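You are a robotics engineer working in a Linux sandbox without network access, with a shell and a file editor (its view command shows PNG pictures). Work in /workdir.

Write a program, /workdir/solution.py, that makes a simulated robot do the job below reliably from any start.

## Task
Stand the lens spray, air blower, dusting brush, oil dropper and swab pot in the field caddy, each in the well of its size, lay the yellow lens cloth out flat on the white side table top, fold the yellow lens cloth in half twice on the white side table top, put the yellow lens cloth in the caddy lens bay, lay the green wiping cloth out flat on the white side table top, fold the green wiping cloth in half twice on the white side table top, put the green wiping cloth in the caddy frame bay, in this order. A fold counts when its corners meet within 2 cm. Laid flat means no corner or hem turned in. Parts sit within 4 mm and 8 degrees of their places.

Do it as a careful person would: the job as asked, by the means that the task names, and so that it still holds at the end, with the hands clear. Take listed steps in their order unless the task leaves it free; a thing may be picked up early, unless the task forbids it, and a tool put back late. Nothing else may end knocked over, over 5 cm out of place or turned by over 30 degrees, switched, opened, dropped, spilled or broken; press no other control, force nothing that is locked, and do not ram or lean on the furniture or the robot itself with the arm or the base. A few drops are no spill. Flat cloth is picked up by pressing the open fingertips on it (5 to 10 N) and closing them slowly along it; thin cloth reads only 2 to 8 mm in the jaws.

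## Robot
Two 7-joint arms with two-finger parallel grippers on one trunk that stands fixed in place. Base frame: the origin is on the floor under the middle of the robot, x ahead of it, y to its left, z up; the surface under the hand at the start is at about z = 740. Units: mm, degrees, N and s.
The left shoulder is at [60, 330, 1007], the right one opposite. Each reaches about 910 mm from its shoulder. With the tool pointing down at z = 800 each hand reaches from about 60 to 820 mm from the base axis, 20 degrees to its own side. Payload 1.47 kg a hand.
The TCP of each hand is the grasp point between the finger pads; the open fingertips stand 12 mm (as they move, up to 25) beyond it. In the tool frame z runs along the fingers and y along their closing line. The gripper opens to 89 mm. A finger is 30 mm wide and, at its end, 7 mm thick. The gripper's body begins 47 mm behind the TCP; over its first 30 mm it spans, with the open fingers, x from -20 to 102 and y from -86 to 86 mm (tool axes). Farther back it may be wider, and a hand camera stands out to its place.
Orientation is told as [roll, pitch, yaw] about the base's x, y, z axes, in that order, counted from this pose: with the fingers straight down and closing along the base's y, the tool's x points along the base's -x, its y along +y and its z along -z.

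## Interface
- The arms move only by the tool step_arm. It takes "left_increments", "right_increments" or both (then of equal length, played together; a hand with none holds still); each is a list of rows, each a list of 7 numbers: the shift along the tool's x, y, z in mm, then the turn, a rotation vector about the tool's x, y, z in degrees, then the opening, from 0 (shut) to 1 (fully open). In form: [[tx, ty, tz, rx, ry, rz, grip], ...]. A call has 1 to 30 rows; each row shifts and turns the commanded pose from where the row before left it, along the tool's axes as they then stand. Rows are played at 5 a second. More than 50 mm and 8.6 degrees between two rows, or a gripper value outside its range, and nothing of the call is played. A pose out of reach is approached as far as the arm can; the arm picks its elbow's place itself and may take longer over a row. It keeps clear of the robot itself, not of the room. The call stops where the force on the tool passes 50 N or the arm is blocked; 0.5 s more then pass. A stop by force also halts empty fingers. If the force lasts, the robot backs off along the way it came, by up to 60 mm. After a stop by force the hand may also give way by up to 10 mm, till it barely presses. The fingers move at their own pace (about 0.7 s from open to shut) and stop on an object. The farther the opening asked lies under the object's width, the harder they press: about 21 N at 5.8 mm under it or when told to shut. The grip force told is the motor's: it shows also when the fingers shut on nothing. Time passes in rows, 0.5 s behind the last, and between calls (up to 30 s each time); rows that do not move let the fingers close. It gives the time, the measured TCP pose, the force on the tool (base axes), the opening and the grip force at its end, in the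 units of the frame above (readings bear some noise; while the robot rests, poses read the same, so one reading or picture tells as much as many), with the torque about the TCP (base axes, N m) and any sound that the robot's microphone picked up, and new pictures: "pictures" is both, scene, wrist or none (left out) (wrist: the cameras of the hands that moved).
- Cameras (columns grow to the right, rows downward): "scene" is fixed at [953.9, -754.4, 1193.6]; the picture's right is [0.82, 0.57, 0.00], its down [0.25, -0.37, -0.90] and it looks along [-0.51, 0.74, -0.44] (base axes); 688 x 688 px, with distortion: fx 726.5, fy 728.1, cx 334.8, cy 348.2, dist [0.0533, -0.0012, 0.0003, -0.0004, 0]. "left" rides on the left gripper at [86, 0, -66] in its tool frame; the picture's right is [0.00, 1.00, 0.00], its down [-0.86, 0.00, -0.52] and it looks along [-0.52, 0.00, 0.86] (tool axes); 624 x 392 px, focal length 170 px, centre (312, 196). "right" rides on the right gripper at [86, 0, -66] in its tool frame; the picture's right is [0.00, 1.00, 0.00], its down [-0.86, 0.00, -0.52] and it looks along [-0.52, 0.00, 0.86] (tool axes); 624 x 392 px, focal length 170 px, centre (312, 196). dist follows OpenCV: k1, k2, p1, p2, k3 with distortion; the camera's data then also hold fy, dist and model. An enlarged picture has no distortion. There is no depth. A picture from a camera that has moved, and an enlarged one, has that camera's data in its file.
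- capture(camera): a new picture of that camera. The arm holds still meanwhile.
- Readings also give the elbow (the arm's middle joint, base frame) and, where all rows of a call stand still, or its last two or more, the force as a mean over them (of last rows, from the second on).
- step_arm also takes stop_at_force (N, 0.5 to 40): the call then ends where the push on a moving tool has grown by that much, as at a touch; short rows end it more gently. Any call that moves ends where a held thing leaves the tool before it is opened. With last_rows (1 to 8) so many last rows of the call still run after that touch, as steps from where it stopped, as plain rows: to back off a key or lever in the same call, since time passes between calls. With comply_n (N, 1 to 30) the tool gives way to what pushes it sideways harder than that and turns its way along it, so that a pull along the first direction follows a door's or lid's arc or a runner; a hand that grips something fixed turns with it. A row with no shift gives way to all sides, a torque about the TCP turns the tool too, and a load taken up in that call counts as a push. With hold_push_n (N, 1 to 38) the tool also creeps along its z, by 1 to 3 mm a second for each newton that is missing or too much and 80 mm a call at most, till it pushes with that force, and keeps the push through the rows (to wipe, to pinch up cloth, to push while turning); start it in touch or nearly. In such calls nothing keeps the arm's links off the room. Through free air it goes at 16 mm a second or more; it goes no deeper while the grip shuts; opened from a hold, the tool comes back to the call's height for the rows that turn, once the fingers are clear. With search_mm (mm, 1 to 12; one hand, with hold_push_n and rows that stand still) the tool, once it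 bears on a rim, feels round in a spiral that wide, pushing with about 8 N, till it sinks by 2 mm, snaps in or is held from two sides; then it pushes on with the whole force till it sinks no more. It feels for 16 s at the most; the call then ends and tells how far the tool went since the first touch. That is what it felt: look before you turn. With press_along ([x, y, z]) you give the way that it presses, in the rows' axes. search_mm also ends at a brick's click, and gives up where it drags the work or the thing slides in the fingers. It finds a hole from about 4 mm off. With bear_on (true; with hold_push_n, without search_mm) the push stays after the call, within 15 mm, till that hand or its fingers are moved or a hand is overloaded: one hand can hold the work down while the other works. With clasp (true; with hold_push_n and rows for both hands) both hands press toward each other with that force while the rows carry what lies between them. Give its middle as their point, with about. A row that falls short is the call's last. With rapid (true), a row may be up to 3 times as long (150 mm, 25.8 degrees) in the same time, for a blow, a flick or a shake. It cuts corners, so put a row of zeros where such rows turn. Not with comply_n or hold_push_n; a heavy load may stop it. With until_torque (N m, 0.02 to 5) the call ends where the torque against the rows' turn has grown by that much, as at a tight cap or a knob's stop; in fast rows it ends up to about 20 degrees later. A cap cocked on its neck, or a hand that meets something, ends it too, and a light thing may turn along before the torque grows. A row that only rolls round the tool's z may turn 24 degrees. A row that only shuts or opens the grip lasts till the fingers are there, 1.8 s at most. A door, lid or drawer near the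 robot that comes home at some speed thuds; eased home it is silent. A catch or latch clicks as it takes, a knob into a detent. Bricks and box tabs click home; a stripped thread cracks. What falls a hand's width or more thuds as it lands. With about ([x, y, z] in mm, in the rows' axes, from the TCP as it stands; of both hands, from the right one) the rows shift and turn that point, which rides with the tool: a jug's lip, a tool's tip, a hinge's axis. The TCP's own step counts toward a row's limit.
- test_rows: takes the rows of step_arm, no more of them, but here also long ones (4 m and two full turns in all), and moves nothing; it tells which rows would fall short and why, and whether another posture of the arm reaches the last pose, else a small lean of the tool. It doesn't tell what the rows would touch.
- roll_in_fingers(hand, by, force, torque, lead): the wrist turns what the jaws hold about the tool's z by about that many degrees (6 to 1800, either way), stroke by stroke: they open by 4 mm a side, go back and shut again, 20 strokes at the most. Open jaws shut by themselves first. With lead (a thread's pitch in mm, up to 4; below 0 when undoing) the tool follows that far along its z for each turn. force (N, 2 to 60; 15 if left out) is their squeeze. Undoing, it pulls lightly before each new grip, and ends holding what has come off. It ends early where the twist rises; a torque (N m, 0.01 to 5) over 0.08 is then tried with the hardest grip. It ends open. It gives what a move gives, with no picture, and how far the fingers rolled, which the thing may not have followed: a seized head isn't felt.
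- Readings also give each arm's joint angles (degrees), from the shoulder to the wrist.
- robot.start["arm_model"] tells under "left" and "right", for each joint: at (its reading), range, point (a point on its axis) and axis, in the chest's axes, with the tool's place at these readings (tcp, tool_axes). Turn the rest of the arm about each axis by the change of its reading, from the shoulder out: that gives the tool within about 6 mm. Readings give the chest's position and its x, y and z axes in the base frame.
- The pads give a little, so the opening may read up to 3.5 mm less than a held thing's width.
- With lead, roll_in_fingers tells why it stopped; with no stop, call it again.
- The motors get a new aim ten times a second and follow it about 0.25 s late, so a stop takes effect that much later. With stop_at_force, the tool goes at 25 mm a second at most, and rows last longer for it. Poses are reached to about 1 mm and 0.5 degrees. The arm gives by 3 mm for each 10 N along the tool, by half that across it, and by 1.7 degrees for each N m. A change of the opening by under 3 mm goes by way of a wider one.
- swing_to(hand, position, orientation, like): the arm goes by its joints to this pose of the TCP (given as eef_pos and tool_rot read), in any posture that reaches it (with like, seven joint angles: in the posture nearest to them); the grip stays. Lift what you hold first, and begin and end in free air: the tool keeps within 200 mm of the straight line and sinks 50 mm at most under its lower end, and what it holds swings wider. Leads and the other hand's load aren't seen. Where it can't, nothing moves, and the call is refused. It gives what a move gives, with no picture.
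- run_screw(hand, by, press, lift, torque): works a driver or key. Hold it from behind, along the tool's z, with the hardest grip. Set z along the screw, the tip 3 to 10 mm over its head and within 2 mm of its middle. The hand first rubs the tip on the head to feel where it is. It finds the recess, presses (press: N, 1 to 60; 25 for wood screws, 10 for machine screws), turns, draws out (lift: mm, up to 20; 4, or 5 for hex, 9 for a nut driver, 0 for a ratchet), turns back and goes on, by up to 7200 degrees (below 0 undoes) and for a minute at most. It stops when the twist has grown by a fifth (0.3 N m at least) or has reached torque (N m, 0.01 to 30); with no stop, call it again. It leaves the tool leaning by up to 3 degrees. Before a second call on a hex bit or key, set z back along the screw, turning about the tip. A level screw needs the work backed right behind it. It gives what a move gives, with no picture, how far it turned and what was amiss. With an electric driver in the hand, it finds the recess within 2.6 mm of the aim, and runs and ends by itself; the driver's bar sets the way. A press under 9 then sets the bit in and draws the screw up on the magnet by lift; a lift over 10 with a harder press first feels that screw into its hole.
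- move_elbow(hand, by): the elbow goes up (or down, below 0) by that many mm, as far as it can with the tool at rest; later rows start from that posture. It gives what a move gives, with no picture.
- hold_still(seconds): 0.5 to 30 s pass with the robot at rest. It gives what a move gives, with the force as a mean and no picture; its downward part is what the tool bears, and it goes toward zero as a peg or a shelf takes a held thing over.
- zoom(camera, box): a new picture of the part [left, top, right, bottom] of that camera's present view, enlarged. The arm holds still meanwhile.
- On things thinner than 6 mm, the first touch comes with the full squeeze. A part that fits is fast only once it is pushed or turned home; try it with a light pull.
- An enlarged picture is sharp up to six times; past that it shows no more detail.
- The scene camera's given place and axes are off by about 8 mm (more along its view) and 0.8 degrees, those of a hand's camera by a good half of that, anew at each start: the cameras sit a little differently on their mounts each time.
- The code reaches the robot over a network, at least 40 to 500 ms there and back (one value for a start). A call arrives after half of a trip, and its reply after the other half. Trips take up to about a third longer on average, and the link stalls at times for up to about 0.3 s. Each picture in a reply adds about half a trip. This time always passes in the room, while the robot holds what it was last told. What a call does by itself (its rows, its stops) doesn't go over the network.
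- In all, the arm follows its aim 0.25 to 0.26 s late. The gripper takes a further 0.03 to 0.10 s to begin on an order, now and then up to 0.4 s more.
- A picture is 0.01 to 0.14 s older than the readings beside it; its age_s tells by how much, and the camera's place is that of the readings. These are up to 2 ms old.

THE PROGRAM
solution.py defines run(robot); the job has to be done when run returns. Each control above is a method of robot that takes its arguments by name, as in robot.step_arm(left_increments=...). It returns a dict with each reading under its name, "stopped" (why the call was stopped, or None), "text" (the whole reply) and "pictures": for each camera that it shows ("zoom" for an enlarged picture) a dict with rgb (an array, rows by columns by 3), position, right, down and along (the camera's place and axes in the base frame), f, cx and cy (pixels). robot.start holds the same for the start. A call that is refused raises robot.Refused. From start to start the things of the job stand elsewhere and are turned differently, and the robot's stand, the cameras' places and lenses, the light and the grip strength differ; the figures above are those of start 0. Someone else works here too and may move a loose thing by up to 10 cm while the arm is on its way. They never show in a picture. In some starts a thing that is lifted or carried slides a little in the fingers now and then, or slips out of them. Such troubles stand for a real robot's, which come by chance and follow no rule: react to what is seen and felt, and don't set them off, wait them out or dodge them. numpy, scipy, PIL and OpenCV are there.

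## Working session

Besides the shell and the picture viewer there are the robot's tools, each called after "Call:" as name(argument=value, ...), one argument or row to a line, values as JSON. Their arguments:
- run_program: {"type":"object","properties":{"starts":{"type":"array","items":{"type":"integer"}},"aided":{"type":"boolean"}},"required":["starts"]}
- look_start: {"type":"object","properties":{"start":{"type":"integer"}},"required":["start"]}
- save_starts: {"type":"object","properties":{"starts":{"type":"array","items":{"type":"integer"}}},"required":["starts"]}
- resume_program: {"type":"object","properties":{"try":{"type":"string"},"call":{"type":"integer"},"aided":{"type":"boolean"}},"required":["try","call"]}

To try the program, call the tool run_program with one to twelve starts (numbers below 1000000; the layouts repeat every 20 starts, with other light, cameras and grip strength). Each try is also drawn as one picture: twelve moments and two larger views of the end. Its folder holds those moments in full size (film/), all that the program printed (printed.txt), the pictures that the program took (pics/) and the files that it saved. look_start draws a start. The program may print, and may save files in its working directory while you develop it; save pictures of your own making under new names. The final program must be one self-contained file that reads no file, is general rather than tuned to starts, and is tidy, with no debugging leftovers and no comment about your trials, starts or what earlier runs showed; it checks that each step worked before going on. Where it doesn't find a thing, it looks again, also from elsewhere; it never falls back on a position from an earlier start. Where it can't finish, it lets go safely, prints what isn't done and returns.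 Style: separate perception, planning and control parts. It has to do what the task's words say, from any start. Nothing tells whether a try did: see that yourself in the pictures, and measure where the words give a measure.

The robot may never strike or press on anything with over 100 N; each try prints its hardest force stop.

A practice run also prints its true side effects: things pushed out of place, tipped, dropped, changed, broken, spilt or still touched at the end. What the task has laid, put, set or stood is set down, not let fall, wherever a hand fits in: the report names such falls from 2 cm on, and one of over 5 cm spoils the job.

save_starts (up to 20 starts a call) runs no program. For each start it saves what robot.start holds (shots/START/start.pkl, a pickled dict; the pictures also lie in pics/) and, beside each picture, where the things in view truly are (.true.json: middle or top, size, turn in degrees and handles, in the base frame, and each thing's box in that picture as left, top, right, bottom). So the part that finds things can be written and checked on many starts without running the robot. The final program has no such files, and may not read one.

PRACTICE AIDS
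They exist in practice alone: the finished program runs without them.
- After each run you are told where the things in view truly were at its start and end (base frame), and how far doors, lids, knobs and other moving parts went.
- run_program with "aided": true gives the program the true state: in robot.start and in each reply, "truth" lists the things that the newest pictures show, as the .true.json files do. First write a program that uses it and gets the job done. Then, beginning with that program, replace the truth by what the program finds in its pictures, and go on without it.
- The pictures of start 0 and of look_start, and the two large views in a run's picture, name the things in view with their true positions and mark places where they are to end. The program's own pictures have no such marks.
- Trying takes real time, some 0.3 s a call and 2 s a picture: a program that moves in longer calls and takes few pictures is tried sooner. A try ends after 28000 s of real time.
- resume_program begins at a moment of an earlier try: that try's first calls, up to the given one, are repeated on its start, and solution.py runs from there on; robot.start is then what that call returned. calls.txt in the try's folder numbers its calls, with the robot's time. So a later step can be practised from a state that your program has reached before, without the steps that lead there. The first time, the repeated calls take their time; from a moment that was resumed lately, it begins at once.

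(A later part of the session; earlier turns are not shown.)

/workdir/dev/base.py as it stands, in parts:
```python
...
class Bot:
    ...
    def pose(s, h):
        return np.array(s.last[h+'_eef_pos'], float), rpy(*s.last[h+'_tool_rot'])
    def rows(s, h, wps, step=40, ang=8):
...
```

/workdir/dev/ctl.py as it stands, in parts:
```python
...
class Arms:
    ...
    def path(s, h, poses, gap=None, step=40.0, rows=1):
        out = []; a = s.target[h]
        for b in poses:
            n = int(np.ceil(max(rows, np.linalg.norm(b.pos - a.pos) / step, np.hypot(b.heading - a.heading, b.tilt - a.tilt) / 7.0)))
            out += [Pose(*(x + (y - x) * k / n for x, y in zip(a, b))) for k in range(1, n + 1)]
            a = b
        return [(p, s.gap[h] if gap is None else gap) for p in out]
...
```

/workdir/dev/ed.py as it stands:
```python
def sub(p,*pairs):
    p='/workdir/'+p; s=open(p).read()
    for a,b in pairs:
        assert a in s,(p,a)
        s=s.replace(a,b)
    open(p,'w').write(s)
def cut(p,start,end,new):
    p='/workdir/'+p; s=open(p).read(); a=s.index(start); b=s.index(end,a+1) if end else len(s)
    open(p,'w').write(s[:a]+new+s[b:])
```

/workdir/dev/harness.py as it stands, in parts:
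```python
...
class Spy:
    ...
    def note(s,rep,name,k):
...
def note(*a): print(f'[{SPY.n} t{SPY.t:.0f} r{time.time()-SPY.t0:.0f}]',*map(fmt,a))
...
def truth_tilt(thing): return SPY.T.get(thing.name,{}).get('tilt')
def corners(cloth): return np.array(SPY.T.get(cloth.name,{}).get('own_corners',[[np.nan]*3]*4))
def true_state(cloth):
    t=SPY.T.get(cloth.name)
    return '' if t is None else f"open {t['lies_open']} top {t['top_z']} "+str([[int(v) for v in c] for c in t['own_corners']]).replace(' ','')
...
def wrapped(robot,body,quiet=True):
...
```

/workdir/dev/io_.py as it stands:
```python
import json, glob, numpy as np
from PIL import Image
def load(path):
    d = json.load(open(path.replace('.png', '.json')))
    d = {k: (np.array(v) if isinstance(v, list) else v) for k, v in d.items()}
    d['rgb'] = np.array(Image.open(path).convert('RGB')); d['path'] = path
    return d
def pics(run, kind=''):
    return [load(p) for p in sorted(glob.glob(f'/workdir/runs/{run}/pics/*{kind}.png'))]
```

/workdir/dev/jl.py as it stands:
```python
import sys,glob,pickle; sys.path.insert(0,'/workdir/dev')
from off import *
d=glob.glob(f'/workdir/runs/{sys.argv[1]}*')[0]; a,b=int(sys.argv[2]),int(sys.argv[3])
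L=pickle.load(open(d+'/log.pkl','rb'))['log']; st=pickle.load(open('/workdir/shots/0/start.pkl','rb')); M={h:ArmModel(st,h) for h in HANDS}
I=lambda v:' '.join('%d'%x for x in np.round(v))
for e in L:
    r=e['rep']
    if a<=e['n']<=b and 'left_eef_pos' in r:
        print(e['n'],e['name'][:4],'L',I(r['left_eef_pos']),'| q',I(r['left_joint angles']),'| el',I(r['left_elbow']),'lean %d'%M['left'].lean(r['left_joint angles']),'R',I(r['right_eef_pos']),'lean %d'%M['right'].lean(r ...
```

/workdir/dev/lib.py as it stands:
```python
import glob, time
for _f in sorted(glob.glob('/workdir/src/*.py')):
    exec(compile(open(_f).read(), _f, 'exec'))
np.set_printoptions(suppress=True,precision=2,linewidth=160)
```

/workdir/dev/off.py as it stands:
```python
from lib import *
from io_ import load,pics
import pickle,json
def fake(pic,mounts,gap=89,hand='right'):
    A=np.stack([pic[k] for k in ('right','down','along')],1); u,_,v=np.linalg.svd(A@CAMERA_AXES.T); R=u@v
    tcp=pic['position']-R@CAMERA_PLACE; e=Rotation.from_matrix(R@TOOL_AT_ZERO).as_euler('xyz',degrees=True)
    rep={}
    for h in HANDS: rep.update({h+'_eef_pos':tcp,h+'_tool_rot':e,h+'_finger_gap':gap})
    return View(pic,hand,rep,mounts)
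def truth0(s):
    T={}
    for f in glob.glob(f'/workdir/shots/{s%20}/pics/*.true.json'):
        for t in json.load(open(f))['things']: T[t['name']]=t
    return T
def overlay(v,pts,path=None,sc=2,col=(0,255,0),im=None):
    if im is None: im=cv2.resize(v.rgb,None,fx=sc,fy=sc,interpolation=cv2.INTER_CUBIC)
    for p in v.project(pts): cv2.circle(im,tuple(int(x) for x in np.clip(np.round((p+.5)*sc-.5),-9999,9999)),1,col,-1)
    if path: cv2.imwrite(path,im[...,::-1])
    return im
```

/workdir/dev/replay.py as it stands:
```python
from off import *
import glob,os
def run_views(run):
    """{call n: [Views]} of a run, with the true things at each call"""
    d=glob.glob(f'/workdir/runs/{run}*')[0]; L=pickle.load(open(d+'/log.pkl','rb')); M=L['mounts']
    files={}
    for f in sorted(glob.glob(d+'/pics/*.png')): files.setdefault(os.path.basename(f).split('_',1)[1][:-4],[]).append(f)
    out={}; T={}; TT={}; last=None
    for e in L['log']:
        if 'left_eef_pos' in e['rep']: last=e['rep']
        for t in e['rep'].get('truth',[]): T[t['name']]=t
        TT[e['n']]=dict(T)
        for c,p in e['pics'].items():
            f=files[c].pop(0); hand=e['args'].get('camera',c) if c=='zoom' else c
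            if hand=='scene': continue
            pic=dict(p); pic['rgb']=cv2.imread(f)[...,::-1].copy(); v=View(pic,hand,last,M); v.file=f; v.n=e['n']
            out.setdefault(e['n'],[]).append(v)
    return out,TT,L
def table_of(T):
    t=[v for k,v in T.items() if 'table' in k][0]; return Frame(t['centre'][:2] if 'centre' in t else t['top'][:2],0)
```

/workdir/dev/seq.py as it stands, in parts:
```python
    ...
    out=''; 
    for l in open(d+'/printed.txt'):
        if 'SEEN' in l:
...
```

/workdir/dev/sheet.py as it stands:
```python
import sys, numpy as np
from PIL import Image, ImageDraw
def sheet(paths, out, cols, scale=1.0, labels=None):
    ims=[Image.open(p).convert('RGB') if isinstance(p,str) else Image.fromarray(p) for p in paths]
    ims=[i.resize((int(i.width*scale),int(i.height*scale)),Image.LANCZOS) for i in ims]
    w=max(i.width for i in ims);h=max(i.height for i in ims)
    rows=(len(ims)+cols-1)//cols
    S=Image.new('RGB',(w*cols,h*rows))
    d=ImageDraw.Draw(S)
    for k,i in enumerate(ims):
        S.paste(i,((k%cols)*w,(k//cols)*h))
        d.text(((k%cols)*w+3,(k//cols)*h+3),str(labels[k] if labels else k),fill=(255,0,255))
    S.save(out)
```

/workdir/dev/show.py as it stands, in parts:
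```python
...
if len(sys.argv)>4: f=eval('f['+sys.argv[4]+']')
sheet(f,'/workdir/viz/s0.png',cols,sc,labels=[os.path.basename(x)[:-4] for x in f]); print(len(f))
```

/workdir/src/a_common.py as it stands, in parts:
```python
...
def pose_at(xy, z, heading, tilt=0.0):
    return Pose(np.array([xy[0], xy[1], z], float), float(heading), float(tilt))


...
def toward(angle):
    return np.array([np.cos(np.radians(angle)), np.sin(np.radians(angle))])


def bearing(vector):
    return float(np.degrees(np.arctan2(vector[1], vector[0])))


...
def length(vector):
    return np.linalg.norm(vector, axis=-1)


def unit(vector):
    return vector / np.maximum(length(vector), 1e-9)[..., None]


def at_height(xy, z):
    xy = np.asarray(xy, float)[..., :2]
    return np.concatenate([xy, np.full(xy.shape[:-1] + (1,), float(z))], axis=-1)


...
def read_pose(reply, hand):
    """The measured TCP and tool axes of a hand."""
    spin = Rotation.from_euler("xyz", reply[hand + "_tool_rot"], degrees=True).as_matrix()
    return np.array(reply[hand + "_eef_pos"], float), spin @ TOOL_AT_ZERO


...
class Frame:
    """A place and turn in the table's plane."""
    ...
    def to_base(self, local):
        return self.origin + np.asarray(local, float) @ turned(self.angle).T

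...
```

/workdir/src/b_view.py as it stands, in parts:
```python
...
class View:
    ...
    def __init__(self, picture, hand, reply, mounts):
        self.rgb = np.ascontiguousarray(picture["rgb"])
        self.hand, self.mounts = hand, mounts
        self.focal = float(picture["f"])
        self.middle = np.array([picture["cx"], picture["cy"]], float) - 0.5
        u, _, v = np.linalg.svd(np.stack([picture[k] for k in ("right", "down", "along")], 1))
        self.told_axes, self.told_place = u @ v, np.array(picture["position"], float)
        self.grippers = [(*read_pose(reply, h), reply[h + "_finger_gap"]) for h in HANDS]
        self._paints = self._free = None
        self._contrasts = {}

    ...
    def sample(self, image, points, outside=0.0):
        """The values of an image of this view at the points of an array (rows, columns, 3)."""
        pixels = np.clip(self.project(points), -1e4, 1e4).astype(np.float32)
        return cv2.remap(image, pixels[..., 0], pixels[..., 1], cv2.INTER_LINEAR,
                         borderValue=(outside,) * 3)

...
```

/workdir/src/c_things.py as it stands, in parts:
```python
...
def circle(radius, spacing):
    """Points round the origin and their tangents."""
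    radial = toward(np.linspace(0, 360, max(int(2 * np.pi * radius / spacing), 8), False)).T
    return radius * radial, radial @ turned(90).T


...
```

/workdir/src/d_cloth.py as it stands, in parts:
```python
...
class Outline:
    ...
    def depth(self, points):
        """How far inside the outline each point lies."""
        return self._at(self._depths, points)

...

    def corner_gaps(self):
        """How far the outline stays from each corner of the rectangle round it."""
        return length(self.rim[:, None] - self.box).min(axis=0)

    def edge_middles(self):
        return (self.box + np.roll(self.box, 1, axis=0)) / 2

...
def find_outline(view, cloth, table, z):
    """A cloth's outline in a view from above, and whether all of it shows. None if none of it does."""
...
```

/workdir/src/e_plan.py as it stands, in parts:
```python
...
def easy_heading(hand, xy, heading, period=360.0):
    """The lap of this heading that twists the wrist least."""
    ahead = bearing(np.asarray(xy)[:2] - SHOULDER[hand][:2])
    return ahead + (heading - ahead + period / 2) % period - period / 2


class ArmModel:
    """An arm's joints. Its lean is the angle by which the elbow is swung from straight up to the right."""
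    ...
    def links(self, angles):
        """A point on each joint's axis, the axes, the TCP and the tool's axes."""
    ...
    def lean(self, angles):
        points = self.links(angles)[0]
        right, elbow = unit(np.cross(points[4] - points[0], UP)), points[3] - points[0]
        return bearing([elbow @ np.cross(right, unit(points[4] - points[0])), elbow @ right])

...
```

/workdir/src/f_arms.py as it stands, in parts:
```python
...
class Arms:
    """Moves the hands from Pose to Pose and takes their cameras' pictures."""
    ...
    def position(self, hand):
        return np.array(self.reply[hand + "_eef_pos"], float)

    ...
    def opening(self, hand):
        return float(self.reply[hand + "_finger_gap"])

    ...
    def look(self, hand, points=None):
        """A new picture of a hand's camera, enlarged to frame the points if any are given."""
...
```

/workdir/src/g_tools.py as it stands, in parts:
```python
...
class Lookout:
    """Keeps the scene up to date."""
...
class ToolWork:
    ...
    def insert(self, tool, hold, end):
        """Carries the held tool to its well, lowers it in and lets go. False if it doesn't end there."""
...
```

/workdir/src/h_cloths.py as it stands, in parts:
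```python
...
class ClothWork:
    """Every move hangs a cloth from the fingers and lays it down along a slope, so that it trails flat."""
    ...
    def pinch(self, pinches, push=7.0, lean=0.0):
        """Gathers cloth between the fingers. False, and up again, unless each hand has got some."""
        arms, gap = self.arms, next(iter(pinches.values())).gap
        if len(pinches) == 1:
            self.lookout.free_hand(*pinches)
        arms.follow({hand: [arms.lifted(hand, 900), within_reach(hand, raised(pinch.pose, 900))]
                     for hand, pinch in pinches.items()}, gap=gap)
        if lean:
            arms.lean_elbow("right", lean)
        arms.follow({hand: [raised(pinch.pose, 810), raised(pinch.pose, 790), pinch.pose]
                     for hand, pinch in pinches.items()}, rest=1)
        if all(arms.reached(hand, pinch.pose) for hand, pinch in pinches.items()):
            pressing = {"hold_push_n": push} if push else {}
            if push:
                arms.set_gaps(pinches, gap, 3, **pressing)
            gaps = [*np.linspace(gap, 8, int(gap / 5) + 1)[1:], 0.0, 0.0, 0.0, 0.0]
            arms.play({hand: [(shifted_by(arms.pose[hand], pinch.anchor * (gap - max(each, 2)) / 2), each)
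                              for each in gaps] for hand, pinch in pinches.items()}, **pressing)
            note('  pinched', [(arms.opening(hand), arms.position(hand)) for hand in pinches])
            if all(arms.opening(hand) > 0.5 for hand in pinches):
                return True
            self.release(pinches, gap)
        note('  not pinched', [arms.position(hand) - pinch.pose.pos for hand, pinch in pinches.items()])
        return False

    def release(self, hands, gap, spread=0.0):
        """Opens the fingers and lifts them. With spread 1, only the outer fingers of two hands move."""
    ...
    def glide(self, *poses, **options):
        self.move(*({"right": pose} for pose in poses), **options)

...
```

```bash
cd /workdir; cat > dev/ortho.py <<'E'
from replay import *
import re
def seen_list(run):
    """[(n, cloth, view, truth, next pinch replies)]"""
    V,TT,L=run_views(run); d=glob.glob(f'/workdir/runs/{run}*')[0]; R={e['n']:e['rep'] for e in L['log']}; out=[]
    for l in open(d+'/printed.txt'):
        if 'SEEN' in l:
            n=int(l[1:].split()[0]); c=CLOTHS['green' in l]; k=max(m for m in V if m<=n and 'zoom' in V[m][0].file); out.append(dict(n=n,cloth=c,view=V[k][0],T=TT[n].get(c.name),pinch=None,table=table_of(TT[0]),run=d[-3:]))
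        if '  pinched' in l and out and out[-1]['pinch'] is None:
            n=int(l[1:].split()[0]); out[-1]['pinch']=(R[n-1],R[n])
    return out
def ortho(e,half=170,s=1.0,marks=True):
    v=e['view']; o,_=find_outline(v,e['cloth'],e['table'],742); m=o.middle; k=np.arange(half,-half,-1/s)
    G=np.stack(np.meshgrid(m[0]+k,m[1]+k,indexing='ij'),-1); rgb=cv2.imread(v.file); P=at_height(G,742)
    img=np.dstack([v.sample(rgb[...,i].astype(np.float32),P) for i in range(3)]).clip(0,255).astype(np.uint8).copy()
    px=lambda p:(int((m[1]+half-p[1])*s),int((m[0]+half-p[0])*s))
    if marks:
        if e['T']:
            for c in e['T']['own_corners']: cv2.circle(img,px(c),3,(0,0,255) if c[2]<748 else (255,0,255),-1)
        if e['pinch']:
            for h in HANDS:
                p,A=read_pose(e['pinch'][0],h)
                if p[2]<790:
                    g=e['pinch'][0][h+'_finger_gap']/2
                    for sg in (1,-1): cv2.polylines(img,[np.array([px(p+A@(x,sg*y,25)) for x,y in ((15,g),(15,g+7),(-15,g+7),(-15,g))])],True,(255,255,255) if e['pinch'][1][h+'_finger_gap']>.5 else (0,0,0),1)
    cv2.putText(img,f"{e['run']} {e['n']} {e['T'] and e['T']['lies_open']}",(3,12),0,.45,(255,0,0),1)
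    return img
def tile(imgs,cols,path='/workdir/viz/s0.png'):
    imgs=list(imgs)+[np.zeros_like(imgs[0])]*(-len(imgs)%cols); cv2.imwrite(path,np.vstack([np.hstack(imgs[i:i+cols]) for i in range(0,len(imgs),cols)]))
E
cat > /tmp/t9.py <<'E'
import sys; sys.path.insert(0,'/workdir/dev')
from ortho import *
im=[]
for r,ns in ((100,[174]),(102,[232]),(108,[219]),(110,[178,221]),(114,[233]),(118,[147,224])):
    S=seen_list(f'022_start{r}')
    for n in ns: im.append(ortho([e for e in S if e['n']<n][-1],170,1.1))
tile(im,4)
E
python3 /tmp/t9.py
```

```text
(no output)
```

View /workdir/viz/s0.png

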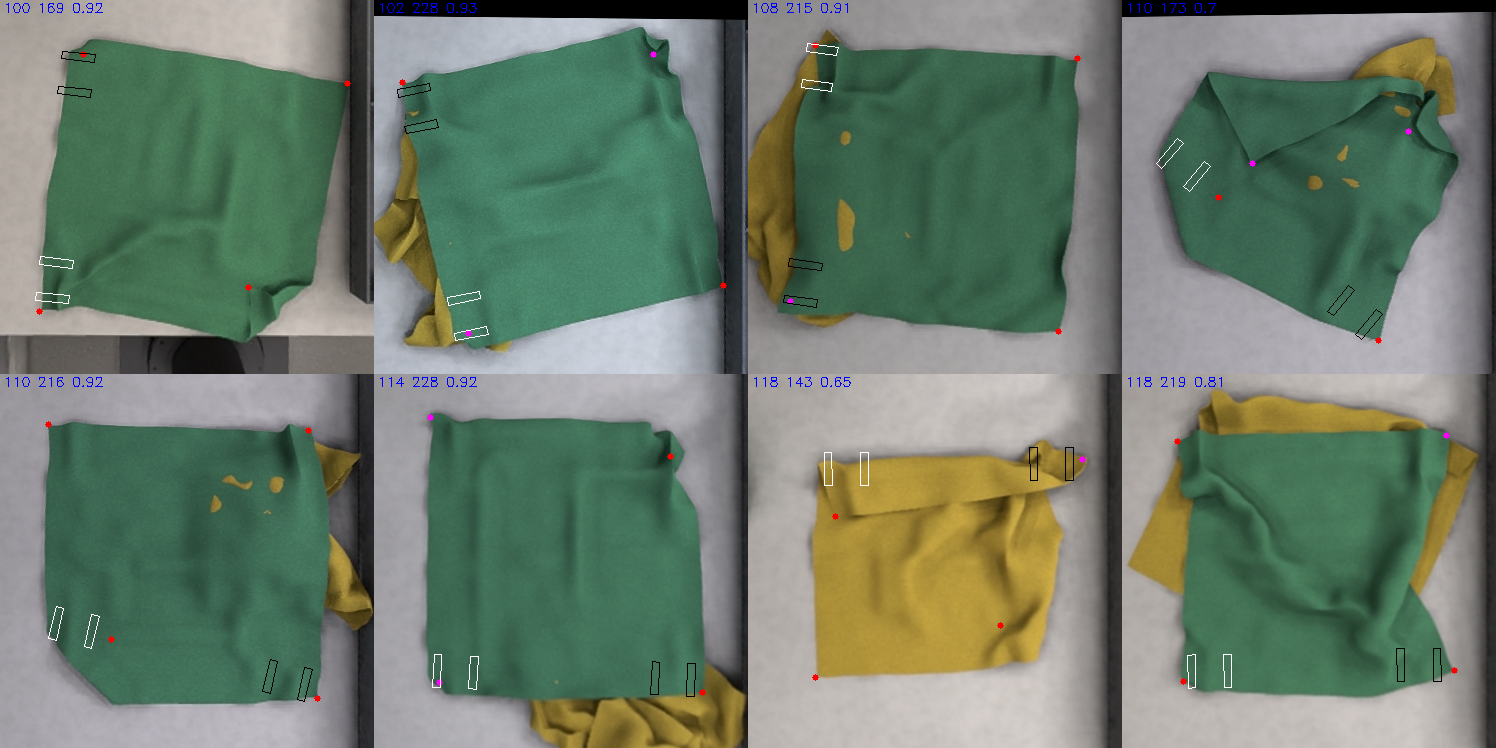

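```bash
cd /workdir; cat > /tmp/e3.py <<'E'
import sys; sys.path.insert(0,'/workdir/dev')
from ed import *
cut('src/d_cloth.py','    def corner_gaps','    def edge_middles','''    def corners(self):
        """Where the sides meet, if each goes on as it runs some way short of the corner."""
        corners = []
        for index, corner in enumerate(self.box):
            ways = unit(self.box[[index - 1, index - 3]] - corner)
            rim = (self.rim - corner) @ ways.T
            lines = []
            for along, inward in (rim.T, rim.T[::-1]):
                side = (along > 40) & (along < 125) & (inward < self.size[0] / 2)
                lines.append(np.polyfit(along[side], inward[side], 1) if side.sum() > 9 else (0, 0))
            (slope_a, offset_a), (slope_b, offset_b) = np.clip(lines, (-0.2, 0), (0.2, 30))
            corners.append(corner + np.linalg.solve([[-slope_a, 1], [1, -slope_b]],
                                                    [offset_a, offset_b]) @ ways)
        return np.array(corners)

    def corner_gaps(self):
        """How much is missing of each corner."""
        corners = self.corners()
        return length(self.rim[:, None] - corners).min(axis=0) * (self.depth(corners) == 0)

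''')
E
python3 /tmp/e3.py; cat > /tmp/t9.py <<'E'
import sys; sys.path.insert(0,'/workdir/dev')
from ortho import *
im=[]; rows=[]
for r in (100,101,102,104,105,106,108,110,114):
    for e in seen_list(f'022_start{r}'):
        if e['T']['lies_open']>=.9:
            o,_=find_outline(e['view'],e['cloth'],e['table'],742); C=o.corners(); g=o.corner_gaps(); T=np.array(e['T']['own_corners']); d=length(at_height(C,741)[:,None]-T).min(1)
            img=ortho(e,150,1.,True) if 0 else ortho(dict(e,pinch=None),150,1.)
            for c,a,b in zip(C,g,d):
                p=(int(o.middle[1]+150-c[1]),int(o.middle[0]+150-c[0])); cv2.circle(img,p,2,(255,0,0),-1); cv2.putText(img,'%d/%d'%(a,b),(int(150+(p[0]-150)*.55)-18,int(150+(p[1]-150)*.7)),0,.45,(255,255,255),1); rows.append((a,b))
            im.append((max(g),img))
im.sort(key=lambda a:a[0]); print(len(im)); tile([i for _,i in im[:20]],5); tile([i for _,i in im[20:40]],5,'/workdir/viz/s1.png')
E
python3 /tmp/t9.py
```

```text
47
```

View /workdir/viz/s0.png

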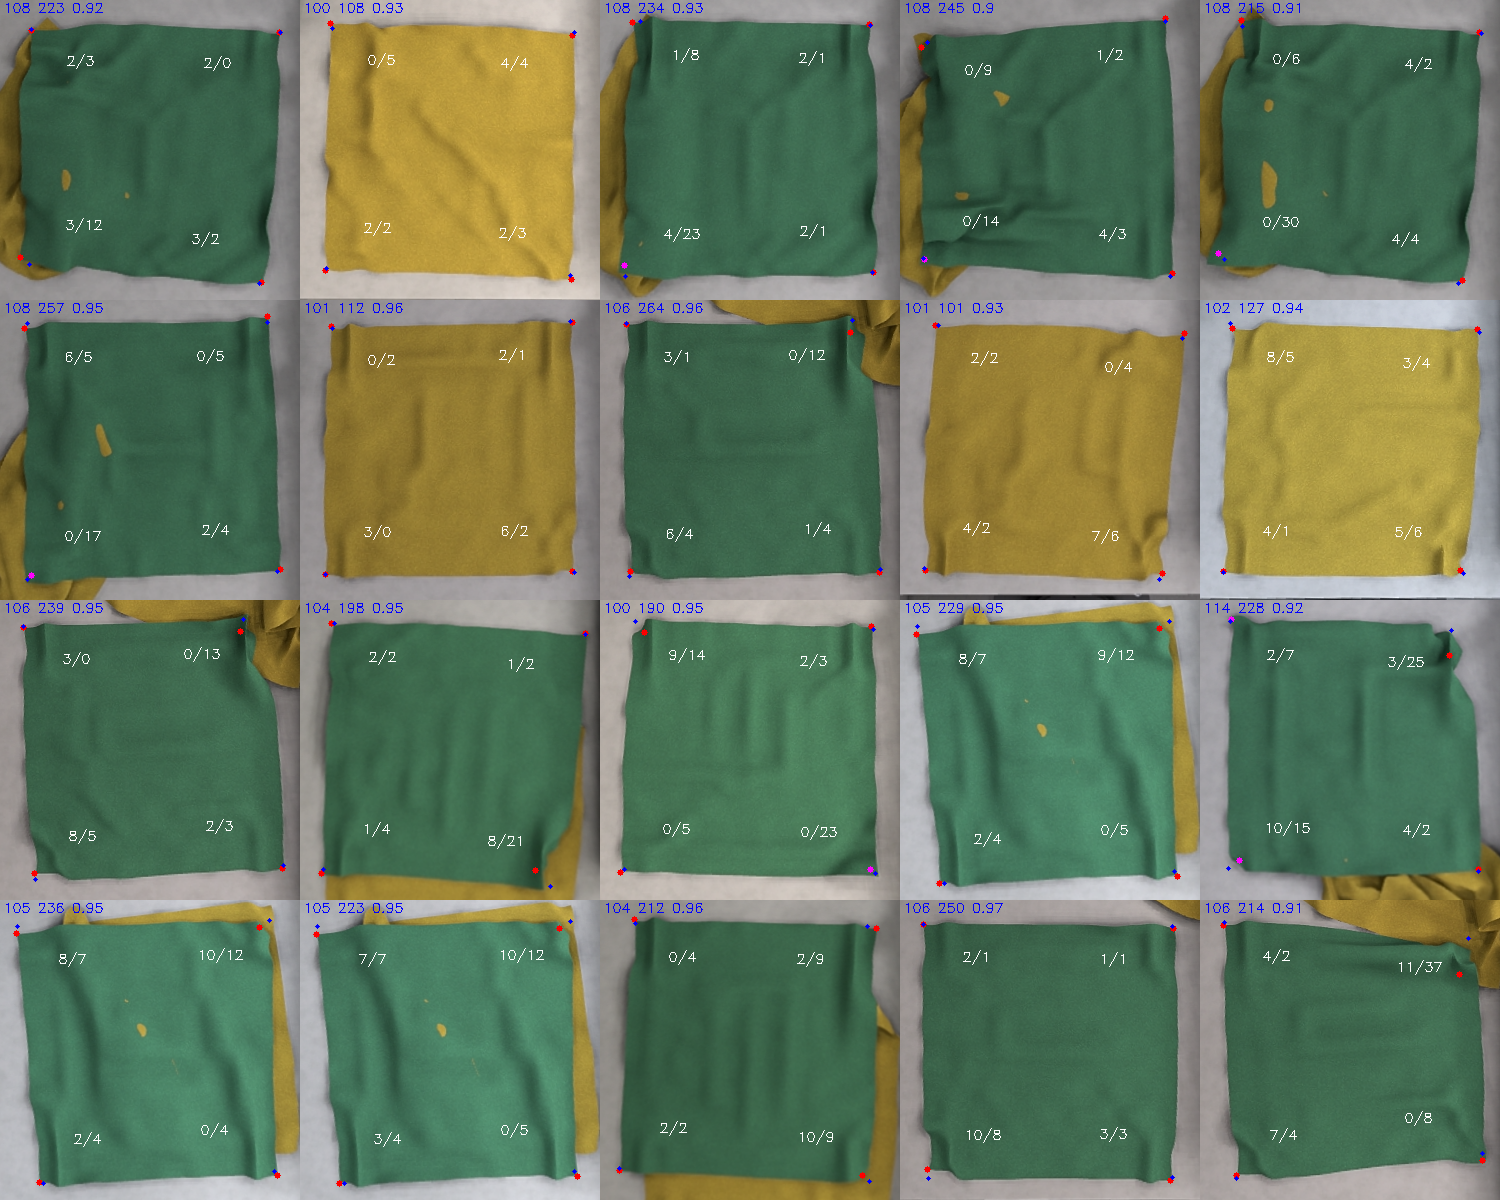

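```bash
cd /workdir; python3 dev/jl.py 022_start110 88 94; python3 dev/jl.py 022_start114 89 95;  python3 dev/jl.py 022_start112 127 133; cat > /tmp/t8.py <<'E'
import sys,glob,pickle; sys.path.insert(0,'/workdir/dev')
from off import *
st=pickle.load(open('/workdir/shots/0/start.pkl','rb')); M={h:ArmModel(st,h) for h in HANDS}
def sk(h,r):
    P,_,t,A=M[h].links(r[h+'_joint angles']); F=t-247*A[:,2]
    return np.linspace(P[3],P[5],12),np.vstack([np.linspace(P[5],F,4),np.linspace(F+30*-A[:,2],t-60*A[:,2],8)]),P
rows=[]
for d in sorted(glob.glob('/workdir/runs/022*')):
    for e in pickle.load(open(d+'/log.pkl','rb'))['log']:
        r=e['rep']
        if 'left_eef_pos' in r and e['name']=='step_arm':
            a,b,P=sk('left',r); c,f,_=sk('right',r); D=lambda u,v:length(u[:,None]-v).min()
            rows.append((D(a,np.vstack([c,f])),D(b,np.vstack([c,f])),M['left'].lean(r['left_joint angles']),'wrist leant' in r['text'],'other arm' in r['text'],r['left_joint angles'][3],r['right_joint angles'][3],length(P[3,:2]),e['n'],int(d[-3:])))
print(length(P[3]-P[0]),length(P[5]-P[3]))
R=np.array(rows,float)
for lo in range(90,200,10):
    s=(R[:,0]>=lo)&(R[:,0]<lo+10); t=(R[:,1]>=lo)&(R[:,1]<lo+10)
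    print(lo,'fore',s.sum(),'lean<12:',(R[s,2]<12).sum(),'| wrist',t.sum(),'leant',R[t,3].sum(),'other',R[t,4].sum())
print(R[:,5].max(),R[:,6].max(),np.sort(R[:,7])[:10])
E
python3 /tmp/t8.py
```

```text
88 step L 326 379 931 | q -53 -49 37 155 30 71 0 | el -30 156 1231 lean 36 R 405 288 920 lean -155 
89 swin L 330 377 934 | q -53 -49 38 154 30 71 0 | el -30 154 1229 lean 37 R 408 287 916 lean 4 
91 move L 329 376 934 | q -64 -57 45 153 38 77 -8 | el -5 110 1198 lean 50 R 408 287 916 lean 4 -30.68162104766452
92 step L 387 414 904 | q -56 -28 40 148 21 56 -19 | el 28 231 1286 lean 19 R 421 292 900 lean -5 
93 move L 384 416 901 | q 27 -27 -40 148 -22 56 16 | el -13 407 1286 lean -19 R 420 292 899 lean -5 -72.76614124368712
94 step L 378 419 770 | q 36 -1 -52 157 -2 24 0 | el 108 348 1302 lean 0 R 422 293 772 lean -5 
89 step L 424 382 813 | q -93 -32 87 146 46 47 -4 | el 120 182 1258 lean 31 R 505 286 815 lean 19 
90 step L 395 355 1029 | q -57 -50 38 140 33 76 -35 | el -17 149 1228 lean 43 R 352 -293 1003 lean 0 
92 move L 395 355 1029 | q -66 -55 42 139 40 81 -41 | el 5 117 1204 lean 54 R 352 -293 1003 lean 0 -23.805039543280145
93 step L 485 408 899 | q -102 -36 83 129 41 63 -26 | el 144 178 1246 lean 38 R 528 281 903 lean 22 
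94 step L 483 412 820 | q -68 13 58 135 -18 40 18 | el 136 400 1287 lean -10 R 527 281 822 lean 25 
95 step L 396 355 1030 | q -51 -46 34 140 29 73 -30 | el -28 170 1241 lean 36 R 360 -301 996 lean -4 
127 step L 605 201 817 | q -116 -48 118 103 48 61 -16 | el 204 142 1186 lean 41 R 602 -43 820 lean 19 
128 step L 419 74 1030 | q -44 -42 63 121 36 73 7 | el -34 172 1237 lean 48 R 361 -300 998 lean -17 
129 swin L 419 74 1030 | q -44 -42 63 121 36 73 7 | el -34 172 1237 lean 48 R 361 -300 998 lean -1 
131 move L 419 74 1030 | q -50 -52 64 120 44 80 1 | el -39 136 1207 lean 59 R 360 -300 998 lean -1 -26.37503630608694
132 step L 585 179 909 | q -26 25 49 104 -21 60 -42 | el 217 362 1258 lean -19 R 406 120 903 lean 19 
133 step L 591 183 844 | q -23 31 44 106 -27 54 -42 | el 245 370 1237 lean -21 R 407 134 841 lean 21 
297.6745274397738 351.1704571856807
90 fore 36 lean<12: 4 | wrist 40 leant 16.0 other 7.0
100 fore 39 lean<12: 2 | wrist 59 leant 0.0 other 1.0
110 fore 39 lean<12: 1 | wrist 52 leant 2.0 other 1.0
120 fore 37 lean<12: 7 | wrist 66 leant 1.0 other 2.0
130 fore 48 lean<12: 16 | wrist 67 leant 0.0 other 0.0
140 fore 51 lean<12: 15 | wrist 63 leant 2.0 other 0.0
150 fore 48 lean<12: 10 | wrist 67 leant 0.0 other 0.0
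160 fore 103 lean<12: 2 | wrist 131 leant 0.0 other 0.0
170 fore 122 lean<12: 0 | wrist 167 leant 0.0 other 0.0
180 fore 171 lean<12: 1 | wrist 142 leant 0.0 other 1.0
190 fore 150 lean<12: 0 | wrist 136 leant 0.0 other 0.0
171.3 165.4 [70.2  70.74 70.96 71.85 77.92 78.13 80.15 80.17 81.97 82.32]
```

```bash
cd /workdir; cat > dev/rs.py <<'E'
from harness import *
import harness, glob
def setup(robot,run):
    L=pickle.load(open(glob.glob(f'/workdir/runs/{run}*')[0]+'/log.pkl','rb'))
    arms=Arms(robot); arms.mounts.update(L['mounts']); lo=Lookout(arms); sc=lo.scene
    T={t['name']:t for t in L['log'][0]['rep']['truth']}; tb=np.array(T['white side table top']['top'][:2])
    sc.table=Frame(tb,0); sc.caddy=Frame(tb+(-22,-275),0); sc.seated=set(TOOLS)
    for h in HANDS: arms.gap[h]=arms.opening(h)
    return arms,lo,ClothWork(arms,lo)
def tc(cloth): return corners(cloth)
def spread(cloth,dim=2):
    C=tc(cloth)[:,:dim]; return max(length(a-b) for a in C for b in C)
def peek(arms,hand,p,r=90):
    p=np.array(p,float); p=np.r_[p,760][:3]
    return arms.look(hand,[p+(a,b,c) for a in(-r,r) for b in(-r,r) for c in(-r/2,r/2)])
def scene_peek(robot,p,r=120):
    pic=robot.start['pictures'].get('scene') or pickle.load(open('/workdir/shots/0/start.pkl','rb'))['pictures']['scene']
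    d=np.array(p,float)-pic['position']; z=d@pic['along']; u=pic['cx']+pic['f']*(d@pic['right'])/z; v=pic['cy']+pic['f']*(d@pic['down'])/z; k=pic['f']*r/z
    robot.zoom(camera='scene',box=[int(max(u-k,0)),int(max(v-k,0)),int(min(u+k,687)),int(min(v+k,687))])
def bull(w,hand,tip,inward,inner=26,gap=44,push=6,both=False,head=None):
    """outer finger on the table beyond tip; inner finger on the cloth"""
    P=tip+inward*(inner-gap/2); H=easy_heading(hand,P,bearing(inward)+90,180) if head is None else head
    return w.pinch({hand:Pinch(pose_at(P,PINCH_Z,H),gap,np.zeros(2) if both else inward)},push=push)
E
cat > solution.py <<'E'
import sys; sys.path.insert(0,'/workdir/dev')
from rs import *
def body(robot):
    arms,lo,w=setup(robot,'022_start100'); c=CLOTHS[0]; w.place=np.array([520,76.]); o=w.look(c)
    C=tc(c)[:,:2]; u=unit(o.middle-C.mean(0)); tip=C.mean(0)
    ok=bull(w,'right',tip,u,inner=34,gap=56); peek(arms,'right',tip); scene_peek(robot,[*tip,770]); note(true_state(c))
    p=arms.pose['right']; w.glide(pose_at(p.pos[:2]+30*u,840,p.heading),pose_at(p.pos[:2]+100*u,950,p.heading),rest=2)
    scene_peek(robot,arms.position('right')-(0,0,90),150); note(arms.opening('right'),true_state(c))
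def run(robot): wrapped(robot,body)
E
```

```text
(no output)
```

Call:
resume_program(
  try="022_start100",
  call=132,
  aided=true,
)

```text
start 100: the program ran to its end; ended at 292 s after 11 calls; force stops 0; side effects: lens cloth is still touched; picture: runs/023_start100/film.png
truly, at the start (base frame, mm): dusting brush middle [456.0, 71.0, 785.0], turned 96.0 degrees; lens spray middle [407.0, -5.0, 790.0], turned -105.0 degrees; oil dropper middle [397.0, 150.0, 772.0], turned -116.0 degrees; air blower middle [592.0, 2.0, 799.0], turned -49.0 degrees; swab pot middle [536.0, 107.0, 780.0], turned -38.0 degrees; yellow lens cloth middle [467.0, 313.0, 755.0], its own corners [[390.0, 346.0, 741.0], [441.0, 320.0, 741.0], [547.0, 216.0, 741.0], [405.0, 313.0, 760.0]], 27% lying open; white side table top top [610.0, 98.0, 740.0], turned -90.0 degrees; caddy lens bay top [444.0, -177.0, 744.0], turned -90.0 degrees; green wiping cloth middle [615.0, 322.0, 757.0], its own corners [[648.0, 371.0, 741.0], [671.0, 303.0, 742.0], [655.0, 305.0, 780.0], [521.0, 347.0, 741.0]], 26% lying open; caddy frame bay top [609.0, -177.0, 744.0], turned -90.0 degrees; field caddy middle [588.0, -177.0, 757.0], turned -90.0 degrees; green key cap middle [383.0, -365.0, 775.0], turned -90.0 degrees; stub aerial middle [545.0, -349.0, 795.0], turned -90.0 degrees; round cell middle [433.0, -415.0, 781.0], turned -90.0 degrees; red key cap middle [383.0, -415.0, 775.0], turned -90.0 degrees; stub aerial middle [545.0, -393.0, 795.0], turned -90.0 degrees
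truly, at the end (base frame, mm): dusting brush middle [717.0, -117.0, 789.0], turned 55.0 degrees; lens spray middle [717.0, -178.0, 793.0], turned -136.0 degrees; oil dropper middle [716.0, -237.0, 776.0], turned -163.0 degrees; air blower middle [781.0, -135.0, 803.0], turned -66.0 degrees; swab pot middle [780.0, -220.0, 784.0], turned -86.0 degrees; yellow lens cloth middle [572.0, 90.0, 848.0], its own corners [[569.0, 101.0, 927.0], [565.0, 103.0, 918.0], [488.0, 53.0, 746.0], [574.0, 78.0, 922.0]], 17% lying open; white side table top top [610.0, 98.0, 740.0], turned -90.0 degrees; caddy lens bay top [444.0, -177.0, 744.0], turned -90.0 degrees; green wiping cloth middle [615.0, 322.0, 757.0], its own corners [[648.0, 371.0, 741.0], [671.0, 303.0, 742.0], [655.0, 305.0, 780.0], [521.0, 347.0, 741.0]], 26% lying open; caddy frame bay top [609.0, -177.0, 744.0], turned -90.0 degrees; field caddy middle [588.0, -177.0, 757.0], turned -90.0 degrees
truly, parts that move: bench scale tare button slides from 0 (shut) to 2 (open) mm: -0 at the start, -0 to -0 on the way, -0 at the end
[2 t275 r2] SEEN yellow 17115 [135.4,136.3] [14.4,3.8,5.5,11.4] open 0.28 top 761.0 [[434,74,743],[438,79,741],[440,64,741],[443,52,744]]
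[7 t289 r24]   pinched ((2.70 [473.3,74.7,767.2]))
[9 t289 r26] open 0.26 top 762.0 [[471,84,749],[469,86,741],[451,68,741],[475,61,744]]
[11 t292 r38] 2.70 open 0.17 top 941.0 [[569,101,927],[565,103,918],[489,53,745],[574,78,922]]
[11 t292 r38] END
```

```bash
cd /workdir; cat > solution.py <<'E'
import sys; sys.path.insert(0,'/workdir/dev')
from rs import *
def body(robot):
    arms,lo,w=setup(robot,'022_start100'); c=CLOTHS[0]; w.place=np.array([520,76.]); o=w.look(c)
    C=tc(c)[:,:2]; u=unit(o.middle-C.mean(0)); tip=C.mean(0); P=tip+14*u
    w.pinch({'right':Pinch(pose_at(P,PINCH_Z+6,bearing(u)),86.,np.zeros(2))},push=7); peek(arms,'right',tip); scene_peek(robot,[*tip,770]); note(true_state(c))
    p=arms.pose['right']; w.glide(pose_at(p.pos[:2]+30*u,840,p.heading),pose_at(p.pos[:2]+100*u,950,p.heading),rest=2)
    scene_peek(robot,arms.position('right')-(0,0,90),150); note(arms.opening('right'),true_state(c))
def run(robot): wrapped(robot,body)
E
sed -i 's/for each in gaps\] for hand, pinch in pinches.items()}, \*\*pressing)/for each in gaps] for hand, pinch in pinches.items()}, **pressing)/' src/h_cloths.py
```

```text
(no output)
```

Call:
resume_program(
  try="022_start100",
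  call=132,
  aided=true,
)

```text
start 100: the program ran to its end; ended at 292 s after 11 calls; force stops 0; side effects: lens cloth is still touched; picture: runs/024_start100/film.png
truly, at the start (base frame, mm): dusting brush middle [456.0, 71.0, 785.0], turned 96.0 degrees; lens spray middle [407.0, -5.0, 790.0], turned -105.0 degrees; oil dropper middle [397.0, 150.0, 772.0], turned -116.0 degrees; air blower middle [592.0, 2.0, 799.0], turned -49.0 degrees; swab pot middle [536.0, 107.0, 780.0], turned -38.0 degrees; yellow lens cloth middle [467.0, 313.0, 755.0], its own corners [[390.0, 346.0, 741.0], [441.0, 320.0, 741.0], [547.0, 216.0, 741.0], [405.0, 313.0, 760.0]], 27% lying open; white side table top top [610.0, 98.0, 740.0], turned -90.0 degrees; caddy lens bay top [444.0, -177.0, 744.0], turned -90.0 degrees; green wiping cloth middle [615.0, 322.0, 757.0], its own corners [[648.0, 371.0, 741.0], [671.0, 303.0, 742.0], [655.0, 305.0, 780.0], [521.0, 347.0, 741.0]], 26% lying open; caddy frame bay top [609.0, -177.0, 744.0], turned -90.0 degrees; field caddy middle [588.0, -177.0, 757.0], turned -90.0 degrees; green key cap middle [383.0, -365.0, 775.0], turned -90.0 degrees; stub aerial middle [545.0, -349.0, 795.0], turned -90.0 degrees; round cell middle [433.0, -415.0, 781.0], turned -90.0 degrees; red key cap middle [383.0, -415.0, 775.0], turned -90.0 degrees; stub aerial middle [545.0, -393.0, 795.0], turned -90.0 degrees
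truly, at the end (base frame, mm): dusting brush middle [717.0, -117.0, 789.0], turned 55.0 degrees; lens spray middle [717.0, -178.0, 793.0], turned -136.0 degrees; oil dropper middle [716.0, -237.0, 776.0], turned -163.0 degrees; air blower middle [781.0, -135.0, 803.0], turned -66.0 degrees; swab pot middle [780.0, -220.0, 784.0], turned -86.0 degrees; yellow lens cloth middle [601.0, 93.0, 894.0], its own corners [[536.0, 87.0, 942.0], [545.0, 88.0, 937.0], [547.0, 87.0, 916.0], [545.0, 86.0, 933.0]], 14% lying open; white side table top top [610.0, 98.0, 740.0], turned -90.0 degrees; caddy lens bay top [444.0, -177.0, 744.0], turned -90.0 degrees; green wiping cloth middle [615.0, 322.0, 757.0], its own corners [[648.0, 371.0, 741.0], [671.0, 303.0, 742.0], [655.0, 305.0, 780.0], [521.0, 347.0, 741.0]], 26% lying open; caddy frame bay top [609.0, -177.0, 744.0], turned -90.0 degrees; field caddy middle [588.0, -177.0, 757.0], turned -90.0 degrees
[2 t275 r2] SEEN yellow 17049 [135.0,136.4] [14.8,3.2,6.0,10.3] open 0.28 top 761.0 [[434,74,743],[438,79,741],[440,64,741],[443,52,744]]
[7 t289 r28]   pinched ((4.40 [455.1,71.8,766.1]))
[9 t289 r39] open 0.21 top 773.0 [[437,70,765],[447,71,760],[449,70,740],[446,69,756]]
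[11 t292 r53] 4.40 open 0.14 top 948.0 [[536,87,942],[545,88,937],[547,87,916],[545,86,933]]
[11 t292 r53] END
```

```bash
cd /workdir; python3 -c "
import sys,glob; sys.path.insert(0,'dev')
from sheet import sheet
sheet(sorted(glob.glob('runs/023*/pics/*zoom.png'))[-4:]+sorted(glob.glob('runs/024*/pics/*zoom.png'))[-4:],'viz/s0.png',4,.55)"
```

```text
(no output)
```

View /workdir/viz/s0.png

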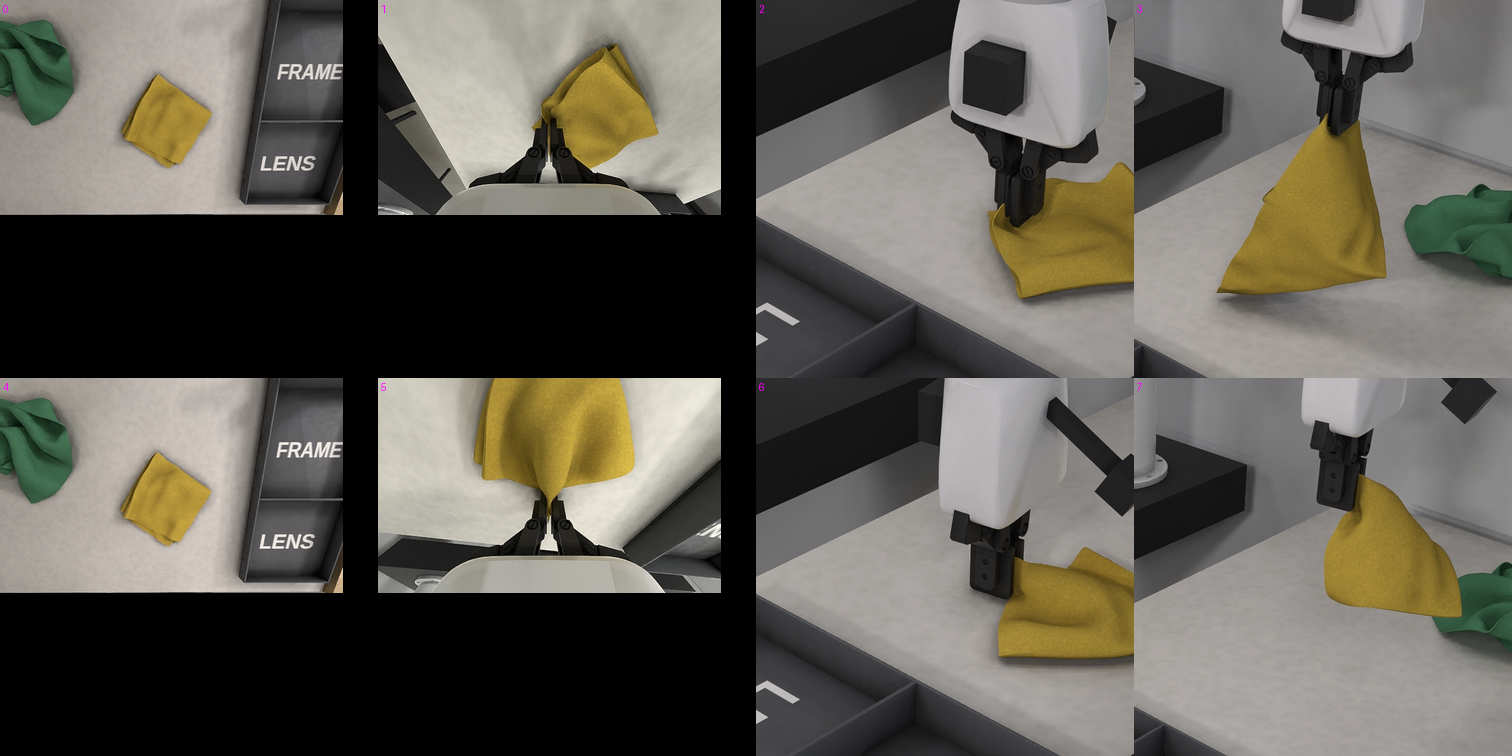

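```bash
cd /workdir; grep -h -B1 "STEP" runs/022*/printed.txt | grep SEEN | cut -c1-170; cat > solution.py <<'E'
import sys; sys.path.insert(0,'/workdir/dev')
from rs import *
def S(arms,c,tag,p):
    peek(arms,'right',p,110); note(tag,'xy %.0f 3d %.0f'%(spread(c),spread(c,3)),true_state(c))
def body(robot):
    arms,lo,w=setup(robot,'022_start100'); c=CLOTHS[0]; w.place=np.array([520,76.]); o=w.look(c)
    C=tc(c)[:,:2]; u=unit(o.middle-C.mean(0)); tip=C.mean(0); P=tip+14*u
    w.pinch({'right':Pinch(pose_at(P,PINCH_Z+6,bearing(u)),86.,np.zeros(2))},push=7)
    w.release(['right'],40); S(arms,c,'released',P+40*u); scene_peek(robot,[*tip,770])
    w.pinch({'right':Pinch(pose_at(P,PINCH_Z+6,bearing(u)),86.,np.zeros(2))},push=7)
    B=lo.scene.caddy.to_base(c.bay); f=toward(-45); E=B-64*f; p=arms.pose['right']
    w.glide(pose_at(p.pos[:2]+20*u,840,p.heading),pose_at(p.pos[:2]+40*u,890,p.heading),pose_at(E+50*f,890,-45),rest=2); scene_peek(robot,arms.position('right')-(0,0,60),150); note(true_state(c))
    w.glide(pose_at(E+45*f,850,-45),pose_at(E+10*f,795,-45),pose_at(E,776,-45),step=25); S(arms,c,'down',B)
    w.release(['right'],30); S(arms,c,'bay',B); scene_peek(robot,[*B,770])
    arms.go('right',pose_at(E,830,-45),gap=0); arms.go('right',pose_at(E,770,-45),stop_at_force=5); robot.hold_still(seconds=1); arms.go('right',pose_at(E,850,-45)); S(arms,c,'pat',B)
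    w.place=B; w.look(c)
def run(robot): wrapped(robot,body)
E
```

```text
[119 t240 r348] SEEN yellow 31135 [126.9,255.2] [8.9,3.6,3.9,1.2] open 0.49 top 753.0 [[434,194,741],[448,-48,741],[439,-55,742],[431,194,741]]
[132 t274 r405] SEEN yellow 17057 [135.1,136.5] [15.6,3.3,12.0,12.0] open 0.28 top 761.0 [[434,74,743],[438,79,741],[440,64,741],[443,52,744]]
[143 t302 r466] SEEN yellow 18213 [143.3,147.0] [16.5,19.1,3.7,24.4] open 0.27 top 783.0 [[524,-148,776],[525,-153,773],[511,-128,745],[502,-121,749]]
[122 t286 r391] SEEN yellow 31578 [126.0,255.0] [4.8,4.6,2.4,1.3] open 0.5 top 751.0 [[482,201,741],[484,-45,742],[484,-52,741],[486,200,741]]
[134 t322 r473] SEEN yellow 17101 [134.1,141.0] [13.8,10.0,17.5,11.7] open 0.28 top 770.0 [[442,53,743],[449,71,741],[443,73,741],[438,74,741]]
[145 t352 r539] SEEN yellow 17297 [133.7,138.3] [9.4,4.8,5.2,10.6] open 0.27 top 765.0 [[554,-123,747],[572,-138,745],[565,-134,746],[569,-132,747]]
[223 t461 r785] SEEN green 31409 [128.9,254.1] [9.9,1.5,3.8,4.9] open 0.49 top 766.0 [[386,304,743],[393,76,744],[392,49,742],[389,304,741]]
[235 t495 r869] SEEN green 17627 [137.3,144.5] [18.6,9.7,18.7,13.9] open 0.28 top 770.0 [[341,152,743],[350,174,741],[339,181,743],[336,178,744]]
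[246 t522 r927] SEEN green 18691 [142.0,143.6] [14.7,10.0,7.6,3.4] open 0.26 top 782.0 [[498,-27,755],[510,-19,752],[512,-8,754],[513,-6,756]]
```

Call:
resume_program(
  try="022_start100",
  call=132,
  aided=true,
)

```text
start 100: the program ran to its end; ended at 327 s after 30 calls; force stops 0; side effects: none; picture: runs/025_start100/film.png
truly, at the start (base frame, mm): dusting brush middle [456.0, 71.0, 785.0], turned 96.0 degrees; lens spray middle [407.0, -5.0, 790.0], turned -105.0 degrees; oil dropper middle [397.0, 150.0, 772.0], turned -116.0 degrees; air blower middle [592.0, 2.0, 799.0], turned -49.0 degrees; swab pot middle [536.0, 107.0, 780.0], turned -38.0 degrees; yellow lens cloth middle [467.0, 313.0, 755.0], its own corners [[390.0, 346.0, 741.0], [441.0, 320.0, 741.0], [547.0, 216.0, 741.0], [405.0, 313.0, 760.0]], 27% lying open; white side table top top [610.0, 98.0, 740.0], turned -90.0 degrees; caddy lens bay top [444.0, -177.0, 744.0], turned -90.0 degrees; green wiping cloth middle [615.0, 322.0, 757.0], its own corners [[648.0, 371.0, 741.0], [671.0, 303.0, 742.0], [655.0, 305.0, 780.0], [521.0, 347.0, 741.0]], 26% lying open; caddy frame bay top [609.0, -177.0, 744.0], turned -90.0 degrees; field caddy middle [588.0, -177.0, 757.0], turned -90.0 degrees; green key cap middle [383.0, -365.0, 775.0], turned -90.0 degrees; stub aerial middle [545.0, -349.0, 795.0], turned -90.0 degrees; round cell middle [433.0, -415.0, 781.0], turned -90.0 degrees; red key cap middle [383.0, -415.0, 775.0], turned -90.0 degrees; stub aerial middle [545.0, -393.0, 795.0], turned -90.0 degrees
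truly, at the end (base frame, mm): dusting brush middle [717.0, -117.0, 789.0], turned 55.0 degrees; lens spray middle [717.0, -178.0, 793.0], turned -136.0 degrees; oil dropper middle [716.0, -237.0, 776.0], turned -163.0 degrees; air blower middle [781.0, -135.0, 803.0], turned -66.0 degrees; swab pot middle [780.0, -220.0, 784.0], turned -86.0 degrees; yellow lens cloth middle [433.0, -184.0, 756.0], its own corners [[388.0, -114.0, 745.0], [392.0, -123.0, 745.0], [380.0, -132.0, 745.0], [372.0, -121.0, 745.0]], 20% lying open; white side table top top [610.0, 98.0, 740.0], turned -90.0 degrees; caddy lens bay top [444.0, -177.0, 744.0], turned -90.0 degrees; green wiping cloth middle [615.0, 322.0, 757.0], its own corners [[648.0, 371.0, 741.0], [671.0, 303.0, 742.0], [655.0, 305.0, 780.0], [521.0, 347.0, 741.0]], 26% lying open; caddy frame bay top [609.0, -177.0, 744.0], turned -90.0 degrees; green key cap middle [383.0, -365.0, 775.0], turned -90.0 degrees; stub aerial middle [545.0, -349.0, 795.0], turned -90.0 degrees; red key cap middle [383.0, -415.0, 775.0], turned -90.0 degrees; round cell middle [433.0, -415.0, 781.0], turned -90.0 degrees; field caddy middle [588.0, -177.0, 757.0], turned -90.0 degrees; round cell middle [485.0, -415.0, 781.0], turned -90.0 degrees
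74.1]))
[22 t317 r96] bay xy 17 3d 20 open 0.18 top 783.0 [[382,-116,768],[395,-120,763],[385,-127,752],[378,-120,764]]
[28 t324 r112] pat xy 20 3d 20 open 0.2 top 776.0 [[388,-114,745],[392,-123,745],[380,-132,745],[372,-121,745]]
[30 t327 r114] SEEN yellow 13288 [131.0,137.8] [21.7,6.0,19.2,5.1] open 0.2 top 776.0 [[388,-114,745],[392,-123,745],[380,-132,745],[372,-121,745]]
[30 t327 r114] END
```

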